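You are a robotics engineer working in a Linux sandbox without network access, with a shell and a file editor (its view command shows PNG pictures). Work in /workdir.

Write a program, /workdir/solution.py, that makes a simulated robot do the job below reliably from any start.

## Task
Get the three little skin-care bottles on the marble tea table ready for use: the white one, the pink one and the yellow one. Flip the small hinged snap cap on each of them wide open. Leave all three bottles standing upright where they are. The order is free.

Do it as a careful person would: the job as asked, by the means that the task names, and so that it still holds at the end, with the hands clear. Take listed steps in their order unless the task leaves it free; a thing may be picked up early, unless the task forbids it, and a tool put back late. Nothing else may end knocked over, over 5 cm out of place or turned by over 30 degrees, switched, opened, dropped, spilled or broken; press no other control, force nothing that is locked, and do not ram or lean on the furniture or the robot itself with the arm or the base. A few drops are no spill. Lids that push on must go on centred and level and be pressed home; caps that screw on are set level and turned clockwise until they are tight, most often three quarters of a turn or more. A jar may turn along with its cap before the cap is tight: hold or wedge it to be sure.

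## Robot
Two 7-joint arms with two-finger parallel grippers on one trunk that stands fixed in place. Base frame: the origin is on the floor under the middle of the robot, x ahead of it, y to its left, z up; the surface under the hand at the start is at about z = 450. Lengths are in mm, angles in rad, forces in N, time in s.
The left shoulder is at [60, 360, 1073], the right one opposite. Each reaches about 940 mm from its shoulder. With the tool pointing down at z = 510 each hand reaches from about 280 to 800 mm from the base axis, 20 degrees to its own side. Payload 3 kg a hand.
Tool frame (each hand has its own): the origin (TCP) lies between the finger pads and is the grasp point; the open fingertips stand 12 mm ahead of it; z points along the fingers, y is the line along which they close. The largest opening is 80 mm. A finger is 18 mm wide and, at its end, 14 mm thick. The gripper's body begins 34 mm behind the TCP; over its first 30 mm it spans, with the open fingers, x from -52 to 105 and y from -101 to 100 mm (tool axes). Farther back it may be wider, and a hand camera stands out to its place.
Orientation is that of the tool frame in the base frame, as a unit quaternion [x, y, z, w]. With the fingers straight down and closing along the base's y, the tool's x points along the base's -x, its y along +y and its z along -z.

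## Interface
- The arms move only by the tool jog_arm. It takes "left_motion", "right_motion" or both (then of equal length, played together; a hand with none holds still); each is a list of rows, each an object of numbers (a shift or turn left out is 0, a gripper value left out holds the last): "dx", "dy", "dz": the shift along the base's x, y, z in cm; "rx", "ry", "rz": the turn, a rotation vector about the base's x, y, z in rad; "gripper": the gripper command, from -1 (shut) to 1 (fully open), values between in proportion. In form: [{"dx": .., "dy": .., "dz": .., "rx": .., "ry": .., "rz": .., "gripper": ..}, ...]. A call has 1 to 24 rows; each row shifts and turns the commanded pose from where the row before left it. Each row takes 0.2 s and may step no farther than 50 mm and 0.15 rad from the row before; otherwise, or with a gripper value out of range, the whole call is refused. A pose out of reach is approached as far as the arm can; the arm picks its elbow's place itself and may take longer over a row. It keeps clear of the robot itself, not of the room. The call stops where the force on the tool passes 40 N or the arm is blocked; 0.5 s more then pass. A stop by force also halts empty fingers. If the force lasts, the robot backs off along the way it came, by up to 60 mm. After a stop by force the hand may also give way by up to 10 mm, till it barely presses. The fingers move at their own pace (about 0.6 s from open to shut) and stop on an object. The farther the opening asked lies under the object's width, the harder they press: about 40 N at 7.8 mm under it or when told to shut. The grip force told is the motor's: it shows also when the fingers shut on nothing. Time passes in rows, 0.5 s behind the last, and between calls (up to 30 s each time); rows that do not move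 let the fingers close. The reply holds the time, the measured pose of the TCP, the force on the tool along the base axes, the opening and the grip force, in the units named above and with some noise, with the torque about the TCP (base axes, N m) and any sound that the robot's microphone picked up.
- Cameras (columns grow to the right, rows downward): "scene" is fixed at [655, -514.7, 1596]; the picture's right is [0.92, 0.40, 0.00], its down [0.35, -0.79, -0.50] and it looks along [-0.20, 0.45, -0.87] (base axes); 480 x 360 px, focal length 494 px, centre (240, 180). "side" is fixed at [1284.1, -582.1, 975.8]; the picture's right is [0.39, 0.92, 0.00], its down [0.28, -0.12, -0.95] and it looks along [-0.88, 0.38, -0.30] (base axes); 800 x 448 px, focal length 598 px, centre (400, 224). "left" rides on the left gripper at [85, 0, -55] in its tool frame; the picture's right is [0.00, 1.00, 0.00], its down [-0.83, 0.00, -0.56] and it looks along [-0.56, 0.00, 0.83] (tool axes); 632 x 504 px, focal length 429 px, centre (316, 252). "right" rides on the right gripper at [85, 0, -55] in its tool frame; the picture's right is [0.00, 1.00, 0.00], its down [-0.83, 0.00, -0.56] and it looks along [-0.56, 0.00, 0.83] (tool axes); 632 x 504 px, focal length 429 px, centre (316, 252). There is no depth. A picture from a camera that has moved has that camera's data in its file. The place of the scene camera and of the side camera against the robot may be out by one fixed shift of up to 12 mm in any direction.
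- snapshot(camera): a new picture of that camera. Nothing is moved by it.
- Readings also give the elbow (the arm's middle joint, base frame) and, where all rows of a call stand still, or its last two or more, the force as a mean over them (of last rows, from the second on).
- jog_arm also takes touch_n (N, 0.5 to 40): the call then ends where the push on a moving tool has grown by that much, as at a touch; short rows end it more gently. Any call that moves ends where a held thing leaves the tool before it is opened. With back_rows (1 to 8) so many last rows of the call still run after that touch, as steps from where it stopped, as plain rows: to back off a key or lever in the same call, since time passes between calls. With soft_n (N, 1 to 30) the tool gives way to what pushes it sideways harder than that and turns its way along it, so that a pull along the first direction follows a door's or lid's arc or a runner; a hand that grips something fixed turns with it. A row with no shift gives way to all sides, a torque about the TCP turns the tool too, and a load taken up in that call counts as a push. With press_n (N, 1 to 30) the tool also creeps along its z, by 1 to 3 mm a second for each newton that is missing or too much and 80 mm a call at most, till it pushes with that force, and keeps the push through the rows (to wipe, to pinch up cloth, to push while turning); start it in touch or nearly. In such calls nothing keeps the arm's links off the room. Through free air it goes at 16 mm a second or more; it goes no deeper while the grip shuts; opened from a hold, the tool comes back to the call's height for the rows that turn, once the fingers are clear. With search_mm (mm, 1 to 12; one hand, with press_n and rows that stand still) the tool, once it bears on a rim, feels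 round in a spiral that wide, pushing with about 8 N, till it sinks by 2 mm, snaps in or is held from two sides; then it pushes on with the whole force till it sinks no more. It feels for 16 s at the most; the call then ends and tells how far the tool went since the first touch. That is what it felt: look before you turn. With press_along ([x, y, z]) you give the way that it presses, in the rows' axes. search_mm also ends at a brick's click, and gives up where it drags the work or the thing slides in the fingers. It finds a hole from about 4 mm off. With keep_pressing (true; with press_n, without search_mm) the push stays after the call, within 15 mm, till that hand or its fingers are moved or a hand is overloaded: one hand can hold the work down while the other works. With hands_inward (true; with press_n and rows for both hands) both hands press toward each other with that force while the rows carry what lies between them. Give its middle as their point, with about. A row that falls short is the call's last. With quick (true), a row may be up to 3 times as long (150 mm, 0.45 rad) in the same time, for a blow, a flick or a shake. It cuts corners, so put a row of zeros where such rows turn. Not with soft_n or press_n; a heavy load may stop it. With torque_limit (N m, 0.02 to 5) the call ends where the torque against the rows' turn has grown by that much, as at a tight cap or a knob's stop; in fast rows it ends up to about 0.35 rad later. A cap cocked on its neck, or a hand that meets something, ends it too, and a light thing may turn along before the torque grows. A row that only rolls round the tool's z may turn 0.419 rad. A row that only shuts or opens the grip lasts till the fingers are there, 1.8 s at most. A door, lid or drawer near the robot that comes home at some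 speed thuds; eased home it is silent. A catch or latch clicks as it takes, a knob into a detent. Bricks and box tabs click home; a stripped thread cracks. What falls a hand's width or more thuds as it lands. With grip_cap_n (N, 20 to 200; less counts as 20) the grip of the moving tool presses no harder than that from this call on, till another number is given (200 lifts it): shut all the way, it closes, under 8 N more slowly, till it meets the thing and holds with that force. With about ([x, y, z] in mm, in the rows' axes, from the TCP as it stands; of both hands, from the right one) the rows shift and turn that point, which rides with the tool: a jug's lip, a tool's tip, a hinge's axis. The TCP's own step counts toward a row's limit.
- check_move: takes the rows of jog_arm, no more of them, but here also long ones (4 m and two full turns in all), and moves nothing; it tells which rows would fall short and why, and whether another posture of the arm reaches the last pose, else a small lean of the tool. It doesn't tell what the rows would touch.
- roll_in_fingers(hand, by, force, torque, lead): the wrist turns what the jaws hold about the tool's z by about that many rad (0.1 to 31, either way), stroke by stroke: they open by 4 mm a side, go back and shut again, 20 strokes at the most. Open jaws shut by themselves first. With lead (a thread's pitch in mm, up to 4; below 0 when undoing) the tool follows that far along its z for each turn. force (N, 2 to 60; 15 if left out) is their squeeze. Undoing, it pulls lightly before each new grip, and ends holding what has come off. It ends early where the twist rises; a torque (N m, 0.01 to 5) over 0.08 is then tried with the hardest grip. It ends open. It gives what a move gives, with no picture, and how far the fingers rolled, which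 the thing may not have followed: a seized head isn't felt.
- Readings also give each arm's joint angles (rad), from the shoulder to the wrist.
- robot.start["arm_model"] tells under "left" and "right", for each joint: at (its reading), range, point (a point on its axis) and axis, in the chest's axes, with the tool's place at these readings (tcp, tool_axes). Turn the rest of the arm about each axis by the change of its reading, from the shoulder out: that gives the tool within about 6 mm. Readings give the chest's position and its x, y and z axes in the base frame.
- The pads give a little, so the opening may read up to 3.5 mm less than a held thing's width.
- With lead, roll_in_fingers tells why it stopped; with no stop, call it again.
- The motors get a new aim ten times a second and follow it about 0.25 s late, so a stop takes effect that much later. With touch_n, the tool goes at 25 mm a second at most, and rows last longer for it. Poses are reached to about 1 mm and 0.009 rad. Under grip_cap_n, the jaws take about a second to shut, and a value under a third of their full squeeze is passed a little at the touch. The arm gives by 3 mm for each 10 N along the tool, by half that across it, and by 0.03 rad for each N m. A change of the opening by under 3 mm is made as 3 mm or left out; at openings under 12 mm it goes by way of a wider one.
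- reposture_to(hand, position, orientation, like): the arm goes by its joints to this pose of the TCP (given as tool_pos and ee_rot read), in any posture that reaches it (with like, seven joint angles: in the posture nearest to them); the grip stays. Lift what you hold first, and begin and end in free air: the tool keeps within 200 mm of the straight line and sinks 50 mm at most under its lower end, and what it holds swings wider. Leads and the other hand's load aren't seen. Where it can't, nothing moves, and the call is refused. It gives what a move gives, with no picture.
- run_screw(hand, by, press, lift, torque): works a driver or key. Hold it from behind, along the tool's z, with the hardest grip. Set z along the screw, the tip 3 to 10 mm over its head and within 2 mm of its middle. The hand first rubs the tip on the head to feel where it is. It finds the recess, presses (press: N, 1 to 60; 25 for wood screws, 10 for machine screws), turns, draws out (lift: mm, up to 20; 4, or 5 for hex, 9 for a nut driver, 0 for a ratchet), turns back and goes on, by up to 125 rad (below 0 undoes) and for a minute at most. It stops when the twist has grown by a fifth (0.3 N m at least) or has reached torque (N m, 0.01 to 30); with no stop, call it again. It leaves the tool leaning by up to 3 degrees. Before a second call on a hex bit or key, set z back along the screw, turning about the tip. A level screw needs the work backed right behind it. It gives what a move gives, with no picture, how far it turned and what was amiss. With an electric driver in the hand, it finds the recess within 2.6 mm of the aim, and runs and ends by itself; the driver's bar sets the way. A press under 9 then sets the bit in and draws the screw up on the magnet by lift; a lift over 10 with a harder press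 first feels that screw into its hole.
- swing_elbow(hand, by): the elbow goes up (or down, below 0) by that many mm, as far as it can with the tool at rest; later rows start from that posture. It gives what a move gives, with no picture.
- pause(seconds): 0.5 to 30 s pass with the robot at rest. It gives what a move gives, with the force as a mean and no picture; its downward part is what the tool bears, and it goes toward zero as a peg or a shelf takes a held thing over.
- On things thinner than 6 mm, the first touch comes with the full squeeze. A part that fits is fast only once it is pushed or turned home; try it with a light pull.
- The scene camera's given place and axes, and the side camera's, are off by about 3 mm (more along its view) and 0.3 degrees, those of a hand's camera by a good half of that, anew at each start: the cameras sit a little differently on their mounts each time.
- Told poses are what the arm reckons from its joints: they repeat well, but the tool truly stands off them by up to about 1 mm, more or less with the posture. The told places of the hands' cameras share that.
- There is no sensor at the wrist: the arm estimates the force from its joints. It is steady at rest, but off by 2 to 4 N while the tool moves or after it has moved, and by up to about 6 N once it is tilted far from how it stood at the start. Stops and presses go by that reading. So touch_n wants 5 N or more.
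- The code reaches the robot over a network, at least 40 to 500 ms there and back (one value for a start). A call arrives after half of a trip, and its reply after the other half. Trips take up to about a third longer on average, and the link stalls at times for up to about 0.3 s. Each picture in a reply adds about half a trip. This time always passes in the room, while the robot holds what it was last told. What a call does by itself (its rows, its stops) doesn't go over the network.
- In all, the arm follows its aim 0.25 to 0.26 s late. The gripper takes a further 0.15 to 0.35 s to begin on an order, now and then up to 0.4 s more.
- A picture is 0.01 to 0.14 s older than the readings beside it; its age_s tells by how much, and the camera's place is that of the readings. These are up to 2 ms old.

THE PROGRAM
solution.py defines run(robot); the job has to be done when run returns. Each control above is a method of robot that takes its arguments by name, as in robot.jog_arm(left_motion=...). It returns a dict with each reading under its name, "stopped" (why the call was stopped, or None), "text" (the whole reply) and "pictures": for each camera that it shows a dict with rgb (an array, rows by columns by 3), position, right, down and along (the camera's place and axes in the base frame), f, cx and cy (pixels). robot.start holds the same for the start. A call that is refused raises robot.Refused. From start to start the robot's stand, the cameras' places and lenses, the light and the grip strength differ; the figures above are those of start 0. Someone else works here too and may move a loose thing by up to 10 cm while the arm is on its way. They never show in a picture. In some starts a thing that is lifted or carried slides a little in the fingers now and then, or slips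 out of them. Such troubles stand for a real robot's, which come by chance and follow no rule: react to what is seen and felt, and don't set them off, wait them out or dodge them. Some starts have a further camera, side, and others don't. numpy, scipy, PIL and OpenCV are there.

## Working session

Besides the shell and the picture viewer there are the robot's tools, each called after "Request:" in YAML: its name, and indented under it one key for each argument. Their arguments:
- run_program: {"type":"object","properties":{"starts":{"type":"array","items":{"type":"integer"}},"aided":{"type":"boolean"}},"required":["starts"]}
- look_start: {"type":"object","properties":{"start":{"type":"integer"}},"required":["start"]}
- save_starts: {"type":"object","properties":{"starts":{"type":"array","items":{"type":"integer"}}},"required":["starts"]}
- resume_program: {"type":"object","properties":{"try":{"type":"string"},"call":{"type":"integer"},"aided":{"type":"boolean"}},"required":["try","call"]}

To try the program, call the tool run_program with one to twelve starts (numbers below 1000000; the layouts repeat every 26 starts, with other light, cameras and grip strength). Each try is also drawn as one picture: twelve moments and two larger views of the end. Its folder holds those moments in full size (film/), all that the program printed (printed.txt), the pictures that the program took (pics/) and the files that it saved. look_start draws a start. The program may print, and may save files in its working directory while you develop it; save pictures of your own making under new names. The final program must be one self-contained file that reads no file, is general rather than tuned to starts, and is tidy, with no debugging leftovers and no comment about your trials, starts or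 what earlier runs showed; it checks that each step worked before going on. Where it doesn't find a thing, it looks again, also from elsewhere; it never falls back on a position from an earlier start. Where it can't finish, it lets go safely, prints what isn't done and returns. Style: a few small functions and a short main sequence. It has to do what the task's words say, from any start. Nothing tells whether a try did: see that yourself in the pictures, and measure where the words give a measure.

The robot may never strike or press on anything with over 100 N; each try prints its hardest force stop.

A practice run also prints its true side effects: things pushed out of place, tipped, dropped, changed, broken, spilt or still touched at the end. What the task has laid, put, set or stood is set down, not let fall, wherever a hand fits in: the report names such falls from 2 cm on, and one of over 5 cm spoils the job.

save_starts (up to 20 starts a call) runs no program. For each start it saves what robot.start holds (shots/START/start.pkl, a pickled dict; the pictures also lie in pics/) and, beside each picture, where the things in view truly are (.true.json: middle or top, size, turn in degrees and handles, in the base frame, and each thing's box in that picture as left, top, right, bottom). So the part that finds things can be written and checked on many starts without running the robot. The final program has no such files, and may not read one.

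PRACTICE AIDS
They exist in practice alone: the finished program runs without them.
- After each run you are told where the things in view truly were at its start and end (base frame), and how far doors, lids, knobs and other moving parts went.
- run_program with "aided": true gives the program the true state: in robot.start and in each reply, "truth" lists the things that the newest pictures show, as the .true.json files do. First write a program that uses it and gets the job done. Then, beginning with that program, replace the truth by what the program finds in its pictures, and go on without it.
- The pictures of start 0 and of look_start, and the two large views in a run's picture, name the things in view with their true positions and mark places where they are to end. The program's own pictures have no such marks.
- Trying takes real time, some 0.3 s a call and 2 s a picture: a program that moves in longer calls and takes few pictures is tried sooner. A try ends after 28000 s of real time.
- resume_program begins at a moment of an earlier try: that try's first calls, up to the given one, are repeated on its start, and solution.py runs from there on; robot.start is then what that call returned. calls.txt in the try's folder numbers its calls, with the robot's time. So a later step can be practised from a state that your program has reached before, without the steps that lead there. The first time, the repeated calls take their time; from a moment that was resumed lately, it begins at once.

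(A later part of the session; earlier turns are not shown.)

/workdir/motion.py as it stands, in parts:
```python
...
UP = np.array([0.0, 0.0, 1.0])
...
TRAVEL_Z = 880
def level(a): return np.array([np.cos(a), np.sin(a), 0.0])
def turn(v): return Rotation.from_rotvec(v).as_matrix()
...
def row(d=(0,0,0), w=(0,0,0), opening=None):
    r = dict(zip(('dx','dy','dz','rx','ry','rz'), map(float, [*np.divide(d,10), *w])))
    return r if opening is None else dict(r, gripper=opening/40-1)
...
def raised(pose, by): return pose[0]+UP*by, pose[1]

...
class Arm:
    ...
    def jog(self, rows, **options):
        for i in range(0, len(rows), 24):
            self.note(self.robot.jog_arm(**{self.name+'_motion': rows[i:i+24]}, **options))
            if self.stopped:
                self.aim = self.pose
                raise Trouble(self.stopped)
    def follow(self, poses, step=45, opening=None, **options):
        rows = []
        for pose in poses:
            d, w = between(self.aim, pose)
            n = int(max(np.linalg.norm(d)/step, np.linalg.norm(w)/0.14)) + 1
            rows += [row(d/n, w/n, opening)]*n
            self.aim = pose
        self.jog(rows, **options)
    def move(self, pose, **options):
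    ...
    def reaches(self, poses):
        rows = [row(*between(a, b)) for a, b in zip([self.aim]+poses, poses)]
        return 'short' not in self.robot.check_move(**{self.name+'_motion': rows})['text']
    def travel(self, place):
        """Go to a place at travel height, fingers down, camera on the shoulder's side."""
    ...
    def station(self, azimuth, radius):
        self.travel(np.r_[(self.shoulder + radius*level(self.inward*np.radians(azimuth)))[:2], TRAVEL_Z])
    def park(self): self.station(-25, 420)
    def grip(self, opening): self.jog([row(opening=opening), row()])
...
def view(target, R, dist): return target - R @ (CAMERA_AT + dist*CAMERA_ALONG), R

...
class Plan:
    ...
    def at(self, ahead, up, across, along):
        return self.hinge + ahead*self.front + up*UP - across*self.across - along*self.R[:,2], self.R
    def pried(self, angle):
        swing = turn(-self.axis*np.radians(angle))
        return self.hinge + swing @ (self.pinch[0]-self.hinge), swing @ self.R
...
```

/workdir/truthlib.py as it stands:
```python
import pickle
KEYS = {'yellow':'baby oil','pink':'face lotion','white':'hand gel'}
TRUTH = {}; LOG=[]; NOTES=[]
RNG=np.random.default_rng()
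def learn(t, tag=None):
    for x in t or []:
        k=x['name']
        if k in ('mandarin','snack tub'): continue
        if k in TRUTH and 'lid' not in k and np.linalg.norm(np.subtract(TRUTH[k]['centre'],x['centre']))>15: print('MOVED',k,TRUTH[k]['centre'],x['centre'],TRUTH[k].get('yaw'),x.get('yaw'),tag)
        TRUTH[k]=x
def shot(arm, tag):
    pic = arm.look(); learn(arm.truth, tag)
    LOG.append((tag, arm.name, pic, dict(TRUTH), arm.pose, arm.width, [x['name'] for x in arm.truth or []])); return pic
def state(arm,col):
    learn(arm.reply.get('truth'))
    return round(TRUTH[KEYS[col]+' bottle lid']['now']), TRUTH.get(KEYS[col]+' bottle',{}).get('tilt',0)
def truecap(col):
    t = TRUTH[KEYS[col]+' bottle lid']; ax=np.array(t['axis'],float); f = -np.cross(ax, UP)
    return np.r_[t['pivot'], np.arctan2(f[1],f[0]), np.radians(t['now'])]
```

```bash
cd /workdir && python3 - <<'E'
import pickle
for s in (1,5,7,9):
    print('start',s)
    for col,lean,roll,N,seq in pickle.load(open(f'runs/014_start{s}/notes.pkl','rb')):
        print(' ',col[0],lean,roll,N,' '.join('%d/%d/%.1f/%d'%x for x in seq))
E
grep -n -i -B4 -A1 'stop' runs/014_start7/calls.txt | cut -c1-220 | head -20; tail -12 runs/014_start9/calls.txt | cut -c1-200
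```

```text
start 1
  y 14 0 28 0/2/-2.7/25 0/3/-4.5/26 0/3/-5.3/25
  y 14 0 22 0/2/-1.8/21 0/2/-3.6/20 0/3/-5.2/18
  y 10 0 22 0/2/-1.4/20 0/2/-3.2/20 0/3/-4.1/21 0/4/-4.4/21 0/3/-7.1/21
  y 18 20 28 0/2/-1.4/28 0/2/-3.4/25 0/2/-5.1/27
  y 18 0 19 0/2/-0.7/17 0/3/-1.0/18 3/3/-0.9/19 9/2/-0.9/20
  w 14 0 28 0/1/-2.7/27 0/1/-4.4/29 2/1/-4.8/30 5/1/-4.8/28
  w 14 0 22 0/1/-1.9/19 0/1/-4.0/18 1/0/-4.9/23 5/1/-4.7/21
  w 10 0 22 0/2/-1.5/20 0/1/-3.8/22 2/1/-4.2/22 5/1/-4.0/22
  w 18 15 28 0/2/-2.2/25 0/1/-4.3/28 0/1/-5.8/26
  w 18 15 22 0/1/-1.8/20 0/1/-4.0/21 0/0/-5.7/21
start 5
  y 14 0 28 0/2/-1.7/26 0/3/-3.3/26 0/3/-5.3/28
  y 14 0 22 0/2/-1.1/21 0/2/-2.7/19 0/2/-4.1/21 1/3/-5.5/21
  y 10 0 22 0/2/-1.6/23 0/2/-2.8/22 1/2/-4.4/21 3/3/-4.6/24 7/2/-4.4/23
  y 18 20 28 0/1/-1.0/26 0/1/-2.2/24 0/2/-3.8/26 0/3/-5.1/24
  y 18 0 19 0/1/-1.0/16 0/1/-1.9/18 1/2/-3.3/16 2/2/-4.1/19 5/2/-3.8/22
  y 18 0 15 0/1/-0.9/12 0/1/-1.8/13 2/1/-2.4/16 6/1/-2.5/16
  y 18 0 12 0/1/-0.7/10 2/1/-1.3/12 6/1/-1.5/13
  y 18 0 9 0/1/-0.2/8 4/1/-0.1/11
  w 14 0 28 0/2/-1.8/26 0/2/-3.8/26 1/1/-4.7/28 5/1/-4.2/30
  w 14 0 22 0/1/-1.9/20 0/1/-3.6/20 0/1/-5.1/21
  w 10 0 22 0/1/-1.7/18 2/1/-2.2/20 6/1/-1.9/24
  w 18 15 28 0/1/-2.2/25 0/1/-4.0/25 0/1/-6.2/24
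  w 18 15 22 0/1/-1.1/22 0/0/-3.2/18 0/0/-4.9/21 3/0/-5.6/20
  w 14 0 16 0/0/-1.5/15 0/0/-3.2/13 2/0/-4.3/15 5/0/-4.5/18
  w 14 0 12 2/0/-0.8/12 5/1/-1.3/13
  w 14 0 9 2/0/-0.4/10 6/0/-0.0/10
start 7
  y 14 0 28 0/2/-1.5/25 0/3/-3.2/28 0/3/-4.3/25 0/4/-5.3/26
  y 14 0 22 0/2/-1.4/20 0/2/-3.1/20 0/3/-4.5/20 0/3/-5.7/20
  y 10 0 22 0/2/-1.4/21 0/2/-3.0/22 0/3/-4.3/21 0/4/-5.2/22
  y 18 20 28 0/2/-1.1/28 0/2/-1.5/26 0/3/-3.4/26 0/4/-4.6/28 0/4/-5.8/28
  y 18 0 19 0/2/-1.0/18 1/3/-1.3/18 6/2/-1.2/21
  y 18 0 15 0/1/-0.6/14 2/2/-1.0/16 6/1/-1.0/17
  y 18 0 12 0/1/-0.1/11 2/2/-0.6/12 6/1/-0.7/13
  y 18 0 9 0/1/-0.1/7 2/2/-0.4/10 7/1/-0.5/11
  w 14 0 28 0/2/-0.3/26 0/2/-0.3/26 0/2/-0.5/26 0/2/-0.5/26 0/2/-2.8/30
  w 14 0 22 0/1/-0.0/22 0/1/-0.2/20 0/2/-0.3/22 0/2/-0.5/21 0/2/-0.6/21
  w 10 0 22 0/1/-1.5/22 0/1/-3.5/21 5/1/-3.3/22
  w 18 15 28 0/2/-1.8/26 0/2/-4.0/26 0/1/-5.4/26
  w 18 15 22 0/1/-1.9/21 0/1/-3.7/19 0/0/-5.1/20
  w 14 0 16 0/0/-1.7/16 0/0/-3.5/13 5/0/-3.5/18
  w 14 0 12 0/0/-1.1/11 1/1/-2.4/9 5/0/-2.5/16
start 9
  y 14 0 28 0/3/-0.4/26 1/4/-0.6/27 0/0/-14.2/21
  y 14 0 22 0/2/-0.2/22 0/3/-0.1/24 0/1/-5.1/18
  y 10 0 22 0/1/-2.6/18 0/2/-4.0/19 0/3/-4.3/22 3/3/-4.5/25 7/3/-4.2/23
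  y 18 20 28 0/1/-1.8/23 0/1/-3.7/24 0/2/-5.8/27
  y 18 0 19 0/2/-0.2/18 0/2/-0.7/18 1/3/-0.9/19 9/2/-0.7/20
  y 18 0 15 0/2/-0.6/14 0/2/-0.8/14 1/3/-0.8/16 8/2/-0.8/18
  y 18 0 12 0/1/-0.7/9 0/2/-0.9/11 2/2/-1.0/13 7/2/-1.0/15
  y 18 0 9 0/1/-1.0/6 0/1/-2.3/6 0/1/-4.1/7 0/2/-5.4/8
  w 14 0 28 0/1/-0.1/30 0/1/-0.4/29 0/1/-0.3/28 4/1/-0.4/29
163 228.2 s jog_arm
164 229.5 s jog_arm
165 230.8 s jog_arm
166 232.3 s jog_arm
167 232.5 s snapshot
168 234.6 s jog_arm
169 236.1 s jog_arm
170 237.2 s jog_arm
171 238.7 s jog_arm
172 241.1 s jog_arm
173 242.4 s jog_arm
174 244.4 s jog_arm
```

```bash
cd /workdir && cat > aided5.py <<'E'
def run(robot):
    learn(robot.start['truth'])
    arms=[Arm(robot,'right'),Arm(robot,'left')]
    for a in arms: a.park()
    arm=arms[0]; col='yellow'; arm.station(45,400); shot(arm,'s')
    cap=truecap(col); arm.travel(np.r_[cap[:2], TRAVEL_Z-40])
    for lean in (18,10):
        P=Plan(truecap(col),arm,lean,0); arm.move(P.hover,opening=80); shot(arm,'h'); out=[]
        for sb in np.arange(1,17,1.):
            P=Plan(truecap(col),arm,lean,0)
            along=12-(sb+19*np.sin(np.radians(lean))-2)
            pose=P.at(19.5,8,0,along); arm.move(pose,step=8,opening=52); arm.grip(0); arm.jog([row()]*3)
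            real=12-(P.hinge+0.5*P.front+10*UP-arm.pose[0])@arm.pose[1][:,2]
            out.append('%.1f:%.1f'%(real,arm.width)); arm.grip(52)
        print(lean,arm.squeeze,' '.join(out))
        arm.move(P.hover)
E
cat motion.py truthlib.py aided5.py > solution.py
```

```text
(no output)
```

Request:
run_program:
  starts: [9]
  aided: true

```text
start 9: the program ran to its end; ended at 211 s after 140 calls; force stops 0; side effects: none; picture: runs/015_start9/film.png
truly, at the start (base frame, mm): hand gel bottle lid middle [715.0, -190.0, 593.0], turned to -0.0 degrees (shut 0.0, open 150.0); face lotion bottle lid middle [429.0, -80.0, 593.0], turned to -0.0 degrees (shut 0.0, open 150.0); baby oil bottle lid middle [449.0, 120.0, 583.0], turned to -0.0 degrees (shut 0.0, open 150.0); remote control middle [641.0, -343.0, 565.0], turned 145.0 degrees; snack tub middle [680.0, -370.0, 530.0], turned 145.0 degrees; baby oil bottle middle [450.0, 120.0, 514.0], turned -90.0 degrees; snack tub middle [665.0, -585.0, 618.0], turned 145.0 degrees; hand gel bottle middle [715.0, -190.0, 519.0], turned 145.0 degrees; fruit bowl middle [395.0, -380.0, 509.0], turned 145.0 degrees; mandarin middle [415.0, -340.0, 477.0], turned -80.0 degrees; food tub lid middle [665.0, -585.0, 542.0], turned 145.0 degrees; mandarin middle [421.0, -416.0, 477.0], turned -130.0 degrees; face lotion bottle middle [430.0, -80.0, 519.0], turned -90.0 degrees; mandarin middle [353.0, -385.0, 477.0], turned 180.0 degrees; food tub middle [665.0, -585.0, 497.0], turned 145.0 degrees; water flask cap middle [790.0, -700.0, 730.0], turned 145.0 degrees
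truly, at the end (base frame, mm): hand gel bottle lid middle [715.0, -190.0, 593.0], turned to -0.0 degrees (shut 0.0, open 150.0); face lotion bottle lid middle [429.0, -80.0, 593.0], turned to -0.0 degrees (shut 0.0, open 150.0); baby oil bottle lid middle [469.0, 123.0, 583.0], turned to -0.0 degrees (shut 0.0, open 150.0); baby oil bottle middle [470.0, 123.0, 514.0], turned -98.0 degrees; face lotion bottle middle [430.0, -80.0, 519.0], turned -90.0 degrees; hand gel bottle middle [715.0, -190.0, 519.0], turned 145.0 degrees
truly, parts that move: hand gel bottle lid turns from 0 (shut) to 150 (open) degrees: -0 at the start, -0 to -0 on the way, -0 at the end; face lotion bottle lid turns from 0 (shut) to 150 (open) degrees: -0 at the start, -0 to -0 on the way, -0 at the end; baby oil bottle lid turns from 0 (shut) to 150 (open) degrees: -0 at the start, -0 to -0 on the way, -0 at the end
18 0.1 -3.0:17.8 2.2:34.6 2.9:34.7 4.1:34.9 5.4:35.3 6.0:35.3 7.2:35.5 8.4:35.6 8.7:35.6 10.1:35.8 11.0:35.8 11.9:36.2 12.8:36.4 14.0:36.4 15.0:35.8 16.5:35.8
MOVED baby oil bottle [450.0, 120.0, 514.0] [469.0, 121.0, 514.0] -90.0 -98.0 h
10 0.1 1.8:35.5 2.8:35.5 3.5:35.3 4.5:35.5 5.7:35.3 6.6:35.5 7.6:35.5 8.7:35.6 9.9:35.5 10.9:35.5 11.9:35.5 13.0:35.6 13.7:35.6 15.0:35.5 15.6:34.6 16.3:34.6
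```

```bash
cd /workdir && cat > aided6.py <<'E'
def do(arm, col, n):
    cap=truecap(col); centre=cap[:3]+16.5*level(cap[3])+10*UP
    arm.travel(np.r_[centre[:2], TRAVEL_Z-40]); R=arm.aim[1]
    for k,a in enumerate((0.6,-0.6)):
        arm.move(view(centre+np.r_[RNG.normal(size=2)*8,0], turn(UP*a)@R, 210),opening=80); shot(arm,col+' inspect%d'%k)
    press = lambda n: dict(press_n=float(n), press_along=[0,0,-1])
    for i in range(n):
      try:
        lean,N,sb,speed=RNG.uniform(10,20),RNG.uniform(8,18),RNG.uniform(2.5,8.5),int(RNG.choice([1,2]))
        def plan():
            P=Plan(truecap(col),arm,lean,roll); P.pinch=P.at(19.5,8,0,12-(sb+19*np.sin(np.radians(lean))-2)); return P
        for roll in (0,8,16,24,32):
            P=plan()
            if arm.reaches([P.hover,(P.pinch[0]+P.front*8,P.R),P.pried(24)]): break
        if i==0: arm.move(raised(P.hover,50),opening=80); shot(arm,col+' high shut')
        arm.move(P.hover,opening=80); shot(arm,col+' hover shut'); P=plan(); c0=truecap(col)
        arm.move(P.pinch,step=12,opening=60); arm.grip(0); G=arm.squeeze; w=arm.width
        real=12-(P.hinge+0.5*P.front+10*UP-arm.pose[0])@arm.pose[1][:,2]
        hinge=P.R.T@(P.hinge-P.pinch[0]); hz=lambda:(arm.pose[0]+arm.pose[1]@hinge)[2]
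        arm.jog([row()]*8,keep_pressing=True,**press(N)); z1=hz(); done=0; seq=[]
        for k in range(6):
            arm.jog([row(w=-P.axis*np.radians(speed))]*(4//speed),about=list(arm.pose[1]@hinge),keep_pressing=True,**press(N)); done+=4
            lid,tilt=state(arm,col); seq.append((lid,tilt,round(hz()-z1,1),round(arm.reply[arm.name+'_contact_force'][2])))
            if (i==0 and k%2) or (tilt>3): shot(arm,col+' held%d'%done)
            if tilt>7 or hz()-z1<-8: break
        if tilt>4:
            arm.jog([row(w=P.axis*np.radians(1))]*int(tilt),about=list(arm.pose[1]@hinge),keep_pressing=True,**press(N)); shot(arm,col+' heldback')
        back=state(arm,col)
        arm.jog([row()]*6,**press(3)); arm.grip(60); arm.aim=arm.pose
        arm.move(raised(arm.aim,40)); lid,_=state(arm,col)
        NOTES.append(dict(col=col,arm=arm.name,lean=lean,roll=roll,N=N,sb=real,speed=speed,G=G,w=w,seq=seq,back=back,lid=lid,shift=np.linalg.norm(truecap(col)[:3]-c0[:3])))
        if i<2: P=plan(); arm.move(P.hover,opening=80); shot(arm,col+' hover ajar')
        if lid>0 and i<n-1:
            Q=Plan(truecap(col),arm,0,roll); arc=[Q.at(39.8*np.cos(t)-8,39.8*np.sin(t),0,12) for t in np.radians(np.linspace(lid+24,20,6))]
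            arm.move(raised(arc[0],20),opening=0); arm.follow(arc,step=4); arm.move(Q.at(21,19,0,12),step=8)
            arm.jog([row()]*10,**press(22)); arm.jog([row()]*6,**press(3)); arm.aim=arm.pose; arm.move(raised(arm.aim,40))
            if state(arm,col)[0]>0: print(col,'NOTSHUT'); break
      except Trouble as e: print(col,'TROUBLE',str(e)[:60]); arm.grip(80); arm.move(raised(arm.aim,50)); break
def run(robot):
    learn(robot.start['truth'])
    arms=[Arm(robot,'right'),Arm(robot,'left')]
    try:
        for a in arms: a.park()
        for st in ((45,400),(10,540),(10,400)): arms[0].station(*st); shot(arms[0],'survey')
        for col in ('yellow','white'): do(arms[0],col,5)
        arms[0].park(); arms[1].station(45,400); shot(arms[1],'survey'); do(arms[1],'pink',4); arms[1].park()
    finally:
        pickle.dump(LOG,open('log.pkl','wb')); pickle.dump(NOTES,open('notes.pkl','wb'))
E
cat motion.py truthlib.py aided6.py > solution.py
```

```text
(no output)
```

Request:
run_program:
  starts: [9,10,11,12,13,14,15,16]
  aided: true

```text
start 9: the program ran to its end; ended at 384 s after 267 calls; force stops 1, the hardest at 40 N; side effects: none; picture: runs/016_start9/film.png
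truly, at the start (base frame, mm): hand gel bottle lid middle [715.0, -190.0, 593.0], turned to -0.0 degrees (shut 0.0, open 150.0); face lotion bottle lid middle [429.0, -80.0, 593.0], turned to -0.0 degrees (shut 0.0, open 150.0); baby oil bottle lid middle [449.0, 120.0, 583.0], turned to -0.0 degrees (shut 0.0, open 150.0); remote control middle [641.0, -343.0, 565.0], turned 145.0 degrees; snack tub middle [680.0, -370.0, 530.0], turned 145.0 degrees; baby oil bottle middle [450.0, 120.0, 514.0], turned -90.0 degrees; snack tub middle [665.0, -585.0, 618.0], turned 145.0 degrees; hand gel bottle middle [715.0, -190.0, 519.0], turned 145.0 degrees; fruit bowl middle [395.0, -380.0, 509.0], turned 145.0 degrees; mandarin middle [415.0, -340.0, 477.0], turned -80.0 degrees; food tub lid middle [665.0, -585.0, 542.0], turned 145.0 degrees; mandarin middle [421.0, -416.0, 477.0], turned -130.0 degrees; face lotion bottle middle [430.0, -80.0, 519.0], turned -90.0 degrees; mandarin middle [353.0, -385.0, 477.0], turned 180.0 degrees; food tub middle [665.0, -585.0, 497.0], turned 145.0 degrees; water flask cap middle [790.0, -700.0, 730.0], turned 145.0 degrees
truly, at the end (base frame, mm): hand gel bottle lid middle [717.0, -187.0, 593.0], turned to -0.0 degrees (shut 0.0, open 150.0); face lotion bottle lid middle [429.0, -82.0, 599.0], turned to 18.9 degrees (shut 0.0, open 150.0); baby oil bottle lid middle [450.0, 122.0, 589.0], turned to 18.4 degrees (shut 0.0, open 150.0); snack tub middle [665.0, -585.0, 618.0], turned 145.0 degrees; food tub lid middle [665.0, -585.0, 542.0], turned 145.0 degrees; water flask cap middle [790.0, -700.0, 730.0], turned 145.0 degrees; fruit bowl middle [395.0, -380.0, 509.0], turned 145.0 degrees; remote control middle [641.0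, -343.0, 565.0], turned 145.0 degrees; mandarin middle [421.0, -416.0, 477.0], turned -130.0 degrees; mandarin middle [353.0, -385.0, 477.0], turned 180.0 degrees
truly, parts that move: hand gel bottle lid turns from 0 (shut) to 150 (open) degrees: -0 at the start, -0 to 16.2 on the way, -0 at the end; face lotion bottle lid turns from 0 (shut) to 150 (open) degrees: -0 at the start, -0 to 24.8 on the way, 18.9 at the end; baby oil bottle lid turns from 0 (shut) to 150 (open) degrees: -0 at the start, -0 to 22.6 on the way, 18.4 at the end
white TROUBLE stopped in row 4 (right hand): the force on the tool passed

start 10: the program ran to its end; ended at 460 s after 349 calls; force stops 0; side effects: none; picture: runs/016_start10/film.png
truly, at the start (base frame, mm): hand gel bottle lid middle [715.0, -90.0, 593.0], turned to -0.0 degrees (shut 0.0, open 150.0); face lotion bottle lid middle [429.0, 20.0, 593.0], turned to -0.0 degrees (shut 0.0, open 150.0); baby oil bottle lid middle [449.0, 220.0, 583.0], turned to -0.0 degrees (shut 0.0, open 150.0); water flask cap middle [790.0, -600.0, 730.0], turned 145.0 degrees; water flask middle [790.0, -600.0, 597.0], turned 145.0 degrees; baby oil bottle middle [450.0, 220.0, 514.0], turned -90.0 degrees; snack tub middle [665.0, -485.0, 618.0], turned 145.0 degrees; food tub lid middle [665.0, -485.0, 542.0], turned 145.0 degrees
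truly, at the end (base frame, mm): hand gel bottle lid middle [716.0, -91.0, 600.0], turned to 24.0 degrees (shut 0.0, open 150.0); face lotion bottle lid middle [432.0, 19.0, 600.0], turned to 23.8 degrees (shut 0.0, open 150.0); baby oil bottle lid middle [454.0, 222.0, 590.0], turned to 24.2 degrees (shut 0.0, open 150.0); snack tub middle [665.0, -485.0, 618.0], turned 145.0 degrees; water flask cap middle [790.0, -600.0, 730.0], turned 145.0 degrees; food tub lid middle [665.0, -485.0, 542.0], turned 145.0 degrees
truly, parts that move: hand gel bottle lid turns from 0 (shut) to 150 (open) degrees: -0 at the start, -0 to 31.1 on the way, 24 at the end; face lotion bottle lid turns from 0 (shut) to 150 (open) degrees: -0 at the start, -0 to 25.2 on the way, 23.8 at the end; baby oil bottle lid turns from 0 (shut) to 150 (open) degrees: -0 at the start, -0 to 52.2 on the way, 24.2 at the end

start 11: the program ran to its end; ended at 312 s after 227 calls; force stops 2, the hardest at 40 N; side effects: none; picture: runs/016_start11/film.png
truly, at the start (base frame, mm): hand gel bottle lid middle [715.0, -139.0, 593.0], turned to -0.0 degrees (shut 0.0, open 150.0); face lotion bottle lid middle [429.0, -30.0, 593.0], turned to -0.0 degrees (shut 0.0, open 150.0); baby oil bottle lid middle [449.0, 170.0, 583.0], turned to -0.0 degrees (shut 0.0, open 150.0); remote control middle [641.0, -293.0, 565.0], turned 145.0 degrees; baby oil bottle middle [450.0, 170.0, 514.0], turned -90.0 degrees; fruit bowl middle [395.0, -330.0, 509.0], turned 145.0 degrees; snack tub middle [680.0, -320.0, 530.0], turned 145.0 degrees; mandarin middle [415.0, -290.0, 477.0], turned -80.0 degrees; mandarin middle [421.0, -366.0, 477.0], turned -130.0 degrees; face lotion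 bottle middle [430.0, -30.0, 519.0], turned -90.0 degrees; hand gel bottle middle [715.0, -140.0, 519.0], turned 145.0 degrees; mandarin middle [353.0, -335.0, 477.0], turned -180.0 degrees; snack tub middle [665.0, -535.0, 618.0], turned 145.0 degrees; wipes pack middle [900.0, 350.0, 487.0], turned 180.0 degrees; kitchen roll middle [970.0, 50.0, 580.0], turned -180.0 degrees; food tub lid middle [665.0, -535.0, 542.0], turned 145.0 degrees
truly, at the end (base frame, mm): hand gel bottle lid middle [717.0, -140.0, 595.0], turned to 6.2 degrees (shut 0.0, open 150.0); face lotion bottle lid middle [428.0, -30.0, 593.0], turned to -0.0 degrees (shut 0.0, open 150.0); baby oil bottle lid middle [413.0, 167.0, 590.0], turned to 22.3 degrees (shut 0.0, open 150.0); snack tub middle [665.0, -535.0, 618.0], turned 145.0 degrees; water flask cap middle [790.0, -650.0, 730.0], turned 145.0 degrees; food tub lid middle [665.0, -535.0, 542.0], turned 145.0 degrees; fruit bowl middle [395.0, -330.0, 509.0], turned 145.0 degrees; mandarin middle [421.0, -366.0, 477.0], turned -130.0 degrees; remote control middle [641.0, -293.0, 565.0], turned 145.0 degrees
truly, parts that move: hand gel bottle lid turns from 0 (shut) to 150 (open) degrees: -0 at the start, -0 to 36.2 on the way, 6.2 at the end; face lotion bottle lid turns from 0 (shut) to 150 (open) degrees: -0 at the start, -0 to 24.7 on the way, -0 at the end; baby oil bottle lid turns from 0 (shut) to 150 (open) degrees: -0 at the start, -0 to 46 on the way, 22.3 at the end
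white TROUBLE stopped in row 2 (right hand): the force on the tool passed 
pink TROUBLE stopped in row 4 (left hand): the force on the tool passed i

start 12: the program ran to its end; ended at 447 s after 348 calls; force stops 0; side effects: none; picture: runs/016_start12/film.png
truly, at the start (base frame, mm): hand gel bottle lid middle [715.0, -89.0, 593.0], turned to -0.0 degrees (shut 0.0, open 150.0); face lotion bottle lid middle [429.0, 20.0, 593.0], turned to -0.0 degrees (shut 0.0, open 150.0); baby oil bottle lid middle [449.0, 220.0, 583.0], turned to -0.0 degrees (shut 0.0, open 150.0); baby oil bottle middle [450.0, 220.0, 514.0], turned -90.0 degrees; remote control middle [641.0, -243.0, 565.0], turned 145.0 degrees; face lotion bottle middle [430.0, 20.0, 519.0], turned -90.0 degrees; hand gel bottle middle [715.0, -90.0, 519.0], turned 145.0 degrees; snack tub middle [680.0, -270.0, 530.0], turned 145.0 degrees; fruit bowl middle [395.0, -280.0, 509.0], turned 145.0 degrees; mandarin middle [415.0, -240.0, 477.0], turned -80.0 degrees; wipes pack middle [900.0, 400.0, 487.0], turned 180.0 degrees; mandarin middle [421.0, -316.0, 477.0], turned -130.0 degrees; mandarin middle [353.0, -285.0, 477.0], turned -180.0 degrees; snack tub middle [665.0, -485.0, 618.0], turned 145.0 degrees
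truly, at the end (base frame, mm): hand gel bottle lid middle [716.0, -92.0, 600.0], turned to 23.7 degrees (shut 0.0, open 150.0); face lotion bottle lid middle [435.0, 19.0, 602.0], turned to 32.1 degrees (shut 0.0, open 150.0); baby oil bottle lid middle [453.0, 220.0, 590.0], turned to 24.4 degrees (shut 0.0, open 150.0); snack tub middle [665.0, -485.0, 618.0], turned 145.0 degrees; water flask cap middle [790.0, -600.0, 730.0], turned 145.0 degrees; food tub lid middle [665.0, -485.0, 542.0], turned 145.0 degrees
truly, parts that move: hand gel bottle lid turns from 0 (shut) to 150 (open) degrees: -0 at the start, -0 to 24.3 on the way, 23.7 at the end; face lotion bottle lid turns from 0 (shut) to 150 (open) degrees: -0 at the start, -0 to 32.1 on the way, 32.1 at the end; baby oil bottle lid turns from 0 (shut) to 150 (open) degrees: -0 at the start, -0 to 25.6 on the way, 24.4 at the end

start 13: the program ran to its end; ended at 472 s after 307 calls; force stops 1, the hardest at 40 N; side effects: none; picture: runs/016_start13/film.png
truly, at the start (base frame, mm): hand gel bottle lid middle [715.0, -140.0, 593.0], turned to -0.0 degrees (shut 0.0, open 150.0); face lotion bottle lid middle [429.0, -30.0, 593.0], turned to -0.0 degrees (shut 0.0, open 150.0); baby oil bottle lid middle [449.0, 170.0, 583.0], turned to -0.0 degrees (shut 0.0, open 150.0); remote control middle [641.0, -293.0, 565.0], turned 145.0 degrees; snack tub middle [680.0, -320.0, 530.0], turned 145.0 degrees; baby oil bottle middle [450.0, 170.0, 514.0], turned -90.0 degrees; fruit bowl middle [395.0, -330.0, 509.0], turned 145.0 degrees; mandarin middle [415.0, -290.0, 477.0], turned -80.0 degrees; mandarin middle [421.0, -366.0, 477.0], turned -130.0 degrees; snack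 tub middle [665.0, -535.0, 618.0], turned 145.0 degrees; hand gel bottle middle [715.0, -140.0, 519.0], turned 145.0 degrees; mandarin middle [353.0, -335.0, 477.0], turned 180.0 degrees; face lotion bottle middle [430.0, -30.0, 519.0], turned -90.0 degrees; food tub lid middle [665.0, -535.0, 542.0], turned 145.0 degrees; food tub middle [665.0, -535.0, 497.0], turned 145.0 degrees; wipes pack middle [900.0, 350.0, 487.0], turned 180.0 degrees
truly, at the end (base frame, mm): hand gel bottle lid middle [719.0, -136.0, 593.0], turned to -0.0 degrees (shut 0.0, open 150.0); face lotion bottle lid middle [431.0, -31.0, 600.0], turned to 24.1 degrees (shut 0.0, open 150.0); baby oil bottle lid middle [456.0, 172.0, 590.0], turned to 24.4 degrees (shut 0.0, open 150.0); snack tub middle [665.0, -535.0, 618.0], turned 145.0 degrees; water flask cap middle [790.0, -650.0, 730.0], turned 145.0 degrees; food tub lid middle [665.0, -535.0, 542.0], turned 145.0 degrees; fruit bowl middle [395.0, -330.0, 509.0], turned 145.0 degrees; mandarin middle [421.0, -366.0, 477.0], turned -130.0 degrees; remote control middle [641.0, -293.0, 565.0], turned 145.0 degrees
truly, parts that move: hand gel bottle lid turns from 0 (shut) to 150 (open) degrees: -0 at the start, -0 to 25.9 on the way, -0 at the end; face lotion bottle lid turns from 0 (shut) to 150 (open) degrees: -0 at the start, -0 to 31 on the way, 24.1 at the end; baby oil bottle lid turns from 0 (shut) to 150 (open) degrees: -0 at the start, -0 to 53.6 on the way, 24.4 at the end
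white TROUBLE stopped in row 5 (right hand): the force on the tool passed

start 14: the program ran to its end; ended at 241 s after 180 calls; force stops 2, the hardest at 40 N; side effects: none; picture: runs/016_start14/film.png
truly, at the start (base frame, mm): hand gel bottle lid middle [715.0, -90.0, 593.0], turned to -0.0 degrees (shut 0.0, open 150.0); face lotion bottle lid middle [429.0, 20.0, 593.0], turned to -0.0 degrees (shut 0.0, open 150.0); baby oil bottle lid middle [449.0, 220.0, 583.0], turned to -0.0 degrees (shut 0.0, open 150.0); remote control middle [641.0, -243.0, 565.0], turned 145.0 degrees; baby oil bottle middle [450.0, 220.0, 514.0], turned -90.0 degrees; hand gel bottle middle [715.0, -90.0, 519.0], turned 145.0 degrees; snack tub middle [680.0, -270.0, 530.0], turned 145.0 degrees; face lotion bottle middle [430.0, 20.0, 519.0], turned -90.0 degrees; fruit bowl middle [395.0, -280.0, 509.0], turned 145.0 degrees; mandarin middle [421.0, -316.0, 477.0], turned -130.0 degrees; snack tub middle [665.0, -485.0, 618.0], turned 145.0 degrees
truly, at the end (base frame, mm): hand gel bottle lid middle [716.0, -89.0, 593.0], turned to -0.0 degrees (shut 0.0, open 150.0); face lotion bottle lid middle [432.0, 19.0, 599.0], turned to 18.7 degrees (shut 0.0, open 150.0); baby oil bottle lid middle [449.0, 220.0, 583.0], turned to -0.0 degrees (shut 0.0, open 150.0); snack tub middle [665.0, -485.0, 618.0], turned 145.0 degrees; water flask cap middle [790.0, -600.0, 730.0], turned 145.0 degrees; food tub lid middle [665.0, -485.0, 542.0], turned 145.0 degrees
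truly, parts that move: hand gel bottle lid turns from 0 (shut) to 150 (open) degrees: -0 at the start, -0 to 16.3 on the way, -0 at the end; face lotion bottle lid turns from 0 (shut) to 150 (open) degrees: -0 at the start, -0 to 30 on the way, 18.7 at the end; baby oil bottle lid turns from 0 (shut) to 150 (open) degrees: -0 at the start, -0 to 22.2 on the way, -0 at the end
yellow TROUBLE stopped in row 5 (right hand): the force on the tool passed 
white TROUBLE stopped in row 5 (right hand): the force on the tool passed

start 15: the program ran to its end; ended at 375 s after 264 calls; force stops 1, the hardest at 40 N; side effects: none; picture: runs/016_start15/film.png
truly, at the start (base frame, mm): hand gel bottle lid middle [715.0, -140.0, 593.0], turned to -0.0 degrees (shut 0.0, open 150.0); face lotion bottle lid middle [429.0, -30.0, 593.0], turned to -0.0 degrees (shut 0.0, open 150.0); baby oil bottle lid middle [449.0, 170.0, 583.0], turned to -0.0 degrees (shut 0.0, open 150.0); remote control middle [641.0, -293.0, 565.0], turned 145.0 degrees; snack tub middle [680.0, -320.0, 530.0], turned 145.0 degrees; hand gel bottle middle [715.0, -140.0, 519.0], turned 145.0 degrees; snack tub middle [665.0, -535.0, 618.0], turned 145.0 degrees; food tub lid middle [665.0, -535.0, 542.0], turned 145.0 degrees; mandarin middle [415.0, -290.0, 477.0], turned -80.0 degrees; fruit bowl middle [395.0, -330.0, 509.0], turned 145.0 degrees; face lotion bottle middle [430.0, -30.0, 519.0], turned -90.0 degrees; baby oil bottle middle [450.0, 170.0, 514.0], turned -90.0 degrees; food tub middle [665.0, -535.0, 497.0], turned 145.0 degrees; mandarin middle [353.0, -335.0, 477.0], turned 180.0 degrees; wire bowl middle [910.0, -450.0, 496.0], turned 145.0 degrees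; mints box middle [910.0, -450.0, 489.0], turned -160.0 degrees
truly, at the end (base frame, mm): hand gel bottle lid middle [716.0, -139.0, 593.0], turned to -0.0 degrees (shut 0.0, open 150.0); face lotion bottle lid middle [432.0, -32.0, 600.0], turned to 24.7 degrees (shut 0.0, open 150.0); baby oil bottle lid middle [451.0, 170.0, 588.0], turned to 18.0 degrees (shut 0.0, open 150.0); snack tub middle [665.0, -535.0, 618.0], turned 145.0 degrees; water flask cap middle [790.0, -650.0, 730.0], turned 145.0 degrees; food tub lid middle [665.0, -535.0, 542.0], turned 145.0 degrees; fruit bowl middle [395.0, -330.0, 509.0], turned 145.0 degrees; mandarin middle [421.0, -366.0, 477.0], turned -130.0 degrees; remote control middle [641.0, -293.0, 565.0], turned 145.0 degrees
truly, parts that move: hand gel bottle lid turns from 0 (shut) to 150 (open) degrees: -0 at the start, -0 to 30.1 on the way, -0 at the end; face lotion bottle lid turns from 0 (shut) to 150 (open) degrees: -0 at the start, -0 to 25 on the way, 24.7 at the end; baby oil bottle lid turns from 0 (shut) to 150 (open) degrees: -0 at the start, -0 to 31.7 on the way, 18 at the end
white TROUBLE stopped in row 5 (right hand): the force on the tool passed

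start 16: the program ran to its end; ended at 393 s after 305 calls; force stops 1, the hardest at 40 N; side effects: none; picture: runs/016_start16/film.png
truly, at the start (base frame, mm): hand gel bottle lid middle [715.0, -89.0, 593.0], turned to -0.0 degrees (shut 0.0, open 150.0); face lotion bottle lid middle [429.0, 20.0, 593.0], turned to -0.0 degrees (shut 0.0, open 150.0); baby oil bottle lid middle [449.0, 220.0, 583.0], turned to -0.0 degrees (shut 0.0, open 150.0); remote control middle [641.0, -243.0, 565.0], turned 145.0 degrees; hand gel bottle middle [715.0, -90.0, 519.0], turned 145.0 degrees; snack tub middle [680.0, -270.0, 530.0], turned 145.0 degrees; baby oil bottle middle [450.0, 220.0, 514.0], turned -90.0 degrees; face lotion bottle middle [430.0, 20.0, 519.0], turned -90.0 degrees; fruit bowl middle [395.0, -280.0, 509.0], turned 145.0 degrees; mandarin middle [415.0, -240.0, 477.0], turned -80.0 degrees; snack tub middle [665.0, -485.0, 618.0], turned 145.0 degrees; mandarin middle [421.0, -316.0, 477.0], turned -130.0 degrees; mandarin middle [353.0, -285.0, 477.0], turned -180.0 degrees; food tub lid middle [665.0, -485.0, 542.0], turned 145.0 degrees
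truly, at the end (base frame, mm): hand gel bottle lid middle [719.0, -85.0, 593.0], turned to -0.0 degrees (shut 0.0, open 150.0); face lotion bottle lid middle [432.0, 19.0, 600.0], turned to 22.9 degrees (shut 0.0, open 150.0); baby oil bottle lid middle [454.0, 221.0, 592.0], turned to 31.6 degrees (shut 0.0, open 150.0); snack tub middle [665.0, -485.0, 618.0], turned 145.0 degrees; water flask cap middle [790.0, -600.0, 730.0], turned 145.0 degrees; food tub lid middle [665.0, -485.0, 542.0], turned 145.0 degrees
truly, parts that move: hand gel bottle lid turns from 0 (shut) to 150 (open) degrees: -0 at the start, -0 to 23.9 on the way, -0 at the end; face lotion bottle lid turns from 0 (shut) to 150 (open) degrees: -0 at the start, -0 to 36.5 on the way, 22.9 at the end; baby oil bottle lid turns from 0 (shut) to 150 (open) degrees: -0 at the start, -0 to 31.6 on the way, 31.6 at the end
white TROUBLE stopped in row 8 (right hand): the force on the tool passed
```

```bash
cd /workdir && python3 - <<'E'
import pickle,glob
rows=[]
for s in range(9,17):
    for n in pickle.load(open(f'runs/016_start{s}/notes.pkl','rb')):
        seq=n['seq']; rows.append((n['N'],'%2d %s G%2.0f l%2.0f r%2d N%4.1f(%2d) sb%3.1f v%d | t%d s%.0f lid%d>%d sh%.0f %s'%(s,n['col'][0],n['G'],n['lean'],n['roll'],n['N'],sum(x[3] for x in seq[:2])/2,n['sb'],n['speed'],max(x[1] for x in seq),-min(x[2] for x in seq),seq[-1][0],n['lid'],n['shift'],'FAIL' if n['lid']<10 else '')))
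for _,r in sorted(rows): print(r)
E
for s in 9 11 14; do grep -n -i 'stop' runs/016_start$s/calls.txt | head -3; done; head -5 runs/016_start14/calls.txt
```

```text
15 p G38 l17 r 0 N 8.1(10) sb3.9 v1 | t1 s0 lid24>24 sh1 
13 w G37 l13 r 0 N 8.2( 8) sb4.1 v1 | t1 s0 lid24>24 sh1 
12 y G42 l15 r 0 N 8.3(10) sb7.2 v1 | t1 s0 lid23>24 sh1 
16 p G31 l20 r 0 N 8.4( 9) sb6.0 v2 | t1 s1 lid22>24 sh0 
 9 y G20 l18 r 0 N 8.4( 6) sb7.8 v2 | t3 s4 lid10>12 sh1 
16 y G31 l17 r 0 N 8.6( 8) sb4.8 v1 | t1 s0 lid22>24 sh0 
11 y G39 l10 r 0 N 8.6( 8) sb2.9 v2 | t9 s3 lid0>0 sh17 FAIL
12 w G42 l18 r16 N 8.6(10) sb3.2 v1 | t1 s1 lid24>24 sh0 
16 w G31 l15 r 8 N 8.8( 9) sb7.2 v2 | t0 s1 lid23>23 sh3 
16 w G31 l13 r 0 N 9.0(10) sb8.8 v1 | t1 s0 lid24>24 sh1 
13 w G37 l20 r 8 N 9.0( 9) sb4.3 v2 | t1 s1 lid23>22 sh3 
13 y G37 l18 r 0 N 9.2( 9) sb6.2 v1 | t1 s1 lid20>21 sh0 
12 y G42 l14 r 0 N 9.2( 9) sb5.9 v1 | t1 s1 lid23>24 sh0 
11 y G39 l13 r 0 N 9.4(11) sb7.8 v1 | t3 s1 lid19>22 sh5 
13 y G37 l11 r 0 N 9.5(10) sb4.9 v1 | t1 s0 lid23>24 sh1 
 9 p G20 l16 r 0 N 9.7( 8) sb3.6 v2 | t2 s3 lid11>19 sh1 
10 w G36 l10 r 0 N 9.8( 9) sb8.8 v2 | t1 s1 lid24>25 sh1 
10 y G36 l17 r 0 N 9.8(11) sb4.4 v2 | t1 s1 lid23>24 sh1 
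10 p G36 l14 r 0 N10.0(11) sb6.3 v2 | t1 s0 lid22>25 sh1 
13 p G37 l14 r 0 N10.0(11) sb6.3 v1 | t1 s0 lid23>25 sh1 
12 w G42 l14 r 8 N10.2(11) sb8.5 v1 | t0 s0 lid24>24 sh1 
10 p G36 l13 r 0 N10.2(11) sb8.6 v1 | t1 s0 lid23>24 sh1 
10 w G36 l19 r16 N10.6( 9) sb6.0 v2 | t1 s2 lid20>20 sh0 
15 p G38 l16 r 0 N11.0(11) sb2.8 v2 | t1 s0 lid24>25 sh1 
12 p G42 l12 r 0 N11.1(12) sb6.4 v1 | t1 s1 lid22>23 sh1 
16 w G31 l16 r 8 N11.1(11) sb6.2 v2 | t0 s1 lid23>23 sh1 
10 w G36 l18 r16 N11.3(12) sb2.9 v2 | t1 s1 lid24>24 sh1 
11 y G39 l13 r 0 N11.3( 9) sb6.5 v2 | t11 s5 lid0>0 sh17 FAIL
16 p G31 l12 r 0 N11.3(10) sb4.7 v2 | t1 s2 lid20>23 sh0 
14 p G29 l17 r 0 N11.4(10) sb7.3 v1 | t2 s5 lid14>21 sh1 
16 y G31 l11 r 0 N11.5(11) sb8.3 v1 | t2 s0 lid22>24 sh1 
10 y G36 l19 r 0 N11.8(11) sb7.3 v1 | t1 s2 lid18>20 sh1 
12 w G42 l13 r 0 N12.0(13) sb2.7 v1 | t1 s1 lid24>24 sh0 
10 w G36 l13 r 0 N12.1(12) sb3.2 v1 | t1 s3 lid20>29 sh1 
15 y G38 l11 r 0 N12.3(10) sb5.8 v1 | t2 s4 lid16>18 sh1 
13 p G37 l15 r 0 N12.4(12) sb7.5 v2 | t1 s0 lid23>24 sh1 
15 y G38 l14 r 0 N12.4(11) sb7.2 v1 | t2 s2 lid19>21 sh0 
14 w G29 l17 r 8 N12.5(12) sb2.6 v1 | t0 s3 lid16>16 sh1 
15 y G38 l19 r 0 N12.5(12) sb2.7 v1 | t2 s2 lid18>28 sh1 
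 9 y G20 l15 r 0 N12.7(11) sb8.6 v1 | t2 s3 lid13>16 sh0 
15 y G38 l16 r 0 N12.8(12) sb4.1 v2 | t2 s1 lid21>32 sh0 
16 y G31 l15 r 0 N13.0(13) sb7.9 v2 | t1 s1 lid22>24 sh0 
11 y G39 l12 r 0 N13.1(12) sb5.3 v1 | t2 s1 lid22>38 sh1 
15 p G38 l18 r 0 N13.2(15) sb6.1 v2 | t1 s1 lid22>25 sh1 
 9 y G20 l12 r 0 N13.3(13) sb6.4 v1 | t3 s1 lid14>18 sh1 
10 p G36 l13 r 0 N13.5(15) sb8.3 v2 | t1 s2 lid20>23 sh0 
12 w G42 l18 r16 N13.8(13) sb3.9 v2 | t0 s1 lid23>23 sh1 
16 p G31 l14 r 0 N13.8(15) sb5.6 v1 | t1 s1 lid21>24 sh1 
11 p G39 l15 r 0 N13.9(16) sb6.1 v1 | t1 s0 lid23>25 sh1 
 9 p G20 l11 r 0 N14.0(11) sb8.9 v2 | t1 s4 lid16>19 sh0 
15 y G38 l10 r 0 N14.1(12) sb6.9 v2 | t2 s2 lid18>19 sh1 
12 w G43 l10 r 0 N14.5(13) sb2.9 v2 | t1 s2 lid21>22 sh1 
12 y G41 l12 r 0 N14.5(14) sb2.7 v1 | t2 s1 lid22>24 sh0 
 9 p G20 l14 r 0 N14.5(11) sb8.6 v2 | t2 s4 lid14>17 sh1 
13 p G37 l15 r 0 N14.6(17) sb8.9 v1 | t1 s1 lid22>23 sh1 
13 p G37 l19 r 0 N14.9(16) sb5.2 v1 | t2 s0 lid20>31 sh1 
11 w G39 l14 r 0 N14.9(13) sb5.0 v2 | t1 s1 lid23>34 sh0 
12 p G42 l12 r 0 N15.3(15) sb4.6 v2 | t2 s2 lid19>22 sh0 
15 p G38 l19 r 0 N15.3(14) sb6.2 v1 | t2 s3 lid16>19 sh2 
14 p G29 l20 r 0 N15.9(12) sb7.3 v2 | t1 s5 lid13>19 sh2 
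10 p G37 l17 r 0 N15.9(16) sb6.0 v1 | t1 s0 lid22>24 sh0 
 9 y G20 l18 r 0 N16.0(14) sb4.4 v2 | t3 s2 lid18>23 sh1 
 9 p G20 l18 r 0 N16.0(16) sb4.2 v2 | t1 s1 lid23>25 sh1 
16 p G31 l17 r 0 N16.0(14) sb5.2 v1 | t2 s5 lid13>36 sh1 
14 p G29 l14 r 0 N16.2(13) sb7.6 v2 | t2 s4 lid16>30 sh1 
10 w G36 l14 r 0 N16.2(16) sb3.4 v2 | t1 s3 lid20>31 sh1 
 9 y G20 l14 r 0 N16.2(15) sb4.6 v1 | t3 s2 lid12>18 sh1 
12 y G42 l18 r 0 N16.2(14) sb3.7 v2 | t2 s1 lid21>23 sh1 
12 p G42 l12 r 0 N16.3(16) sb6.7 v2 | t1 s0 lid22>32 sh0 
11 w G39 l18 r 0 N16.4(17) sb5.5 v1 | t1 s1 lid24>36 sh1 
12 y G42 l10 r 0 N16.4(17) sb3.8 v1 | t2 s1 lid21>26 sh0 
16 y G31 l20 r 0 N16.4(16) sb5.1 v1 | t2 s1 lid20>24 sh1 
14 p G29 l14 r 0 N16.6(17) sb6.6 v2 | t2 s0 lid23>26 sh1 
10 y G36 l12 r 0 N16.8(18) sb4.2 v1 | t2 s2 lid19>52 sh0 
13 w G36 l15 r 0 N16.9(18) sb6.4 v2 | t1 s0 lid26>26 sh2 
16 y G31 l20 r 0 N17.0(16) sb3.8 v2 | t2 s2 lid19>32 sh0 
12 p G42 l20 r 0 N17.1(18) sb6.6 v1 | t1 s0 lid21>22 sh2 
14 y G29 l18 r 0 N17.1(16) sb3.6 v1 | t3 s3 lid18>22 sh1 
10 y G35 l15 r 0 N17.2(16) sb1.5 v1 | t3 s5 lid15>38 sh0 
13 y G37 l11 r 0 N17.3(18) sb5.0 v1 | t2 s1 lid20>52 sh0 
13 y G36 l18 r 0 N17.6(18) sb8.3 v1 | t1 s2 lid18>20 sh3 
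15 w G38 l14 r 0 N17.6(17) sb3.8 v2 | t1 s2 lid22>30 sh1 
11 y G39 l14 r 0 N17.6(16) sb3.7 v2 | t2 s2 lid18>46 sh0 
 9 w G20 l16 r 0 N17.7(14) sb6.1 v1 | t1 s6 lid15>16 sh1 
10 y G36 l18 r 0 N17.7(18) sb2.9 v2 | t2 s1 lid21>25 sh0 
13 y G37 l12 r 0 N17.8(19) sb3.7 v1 | t3 s2 lid18>54 sh0 
1 3.1 s reposture_to
2 5.4 s reposture_to
3 8.2 s reposture_to
4 8.3 s snapshot
5 10.7 s reposture_to
```

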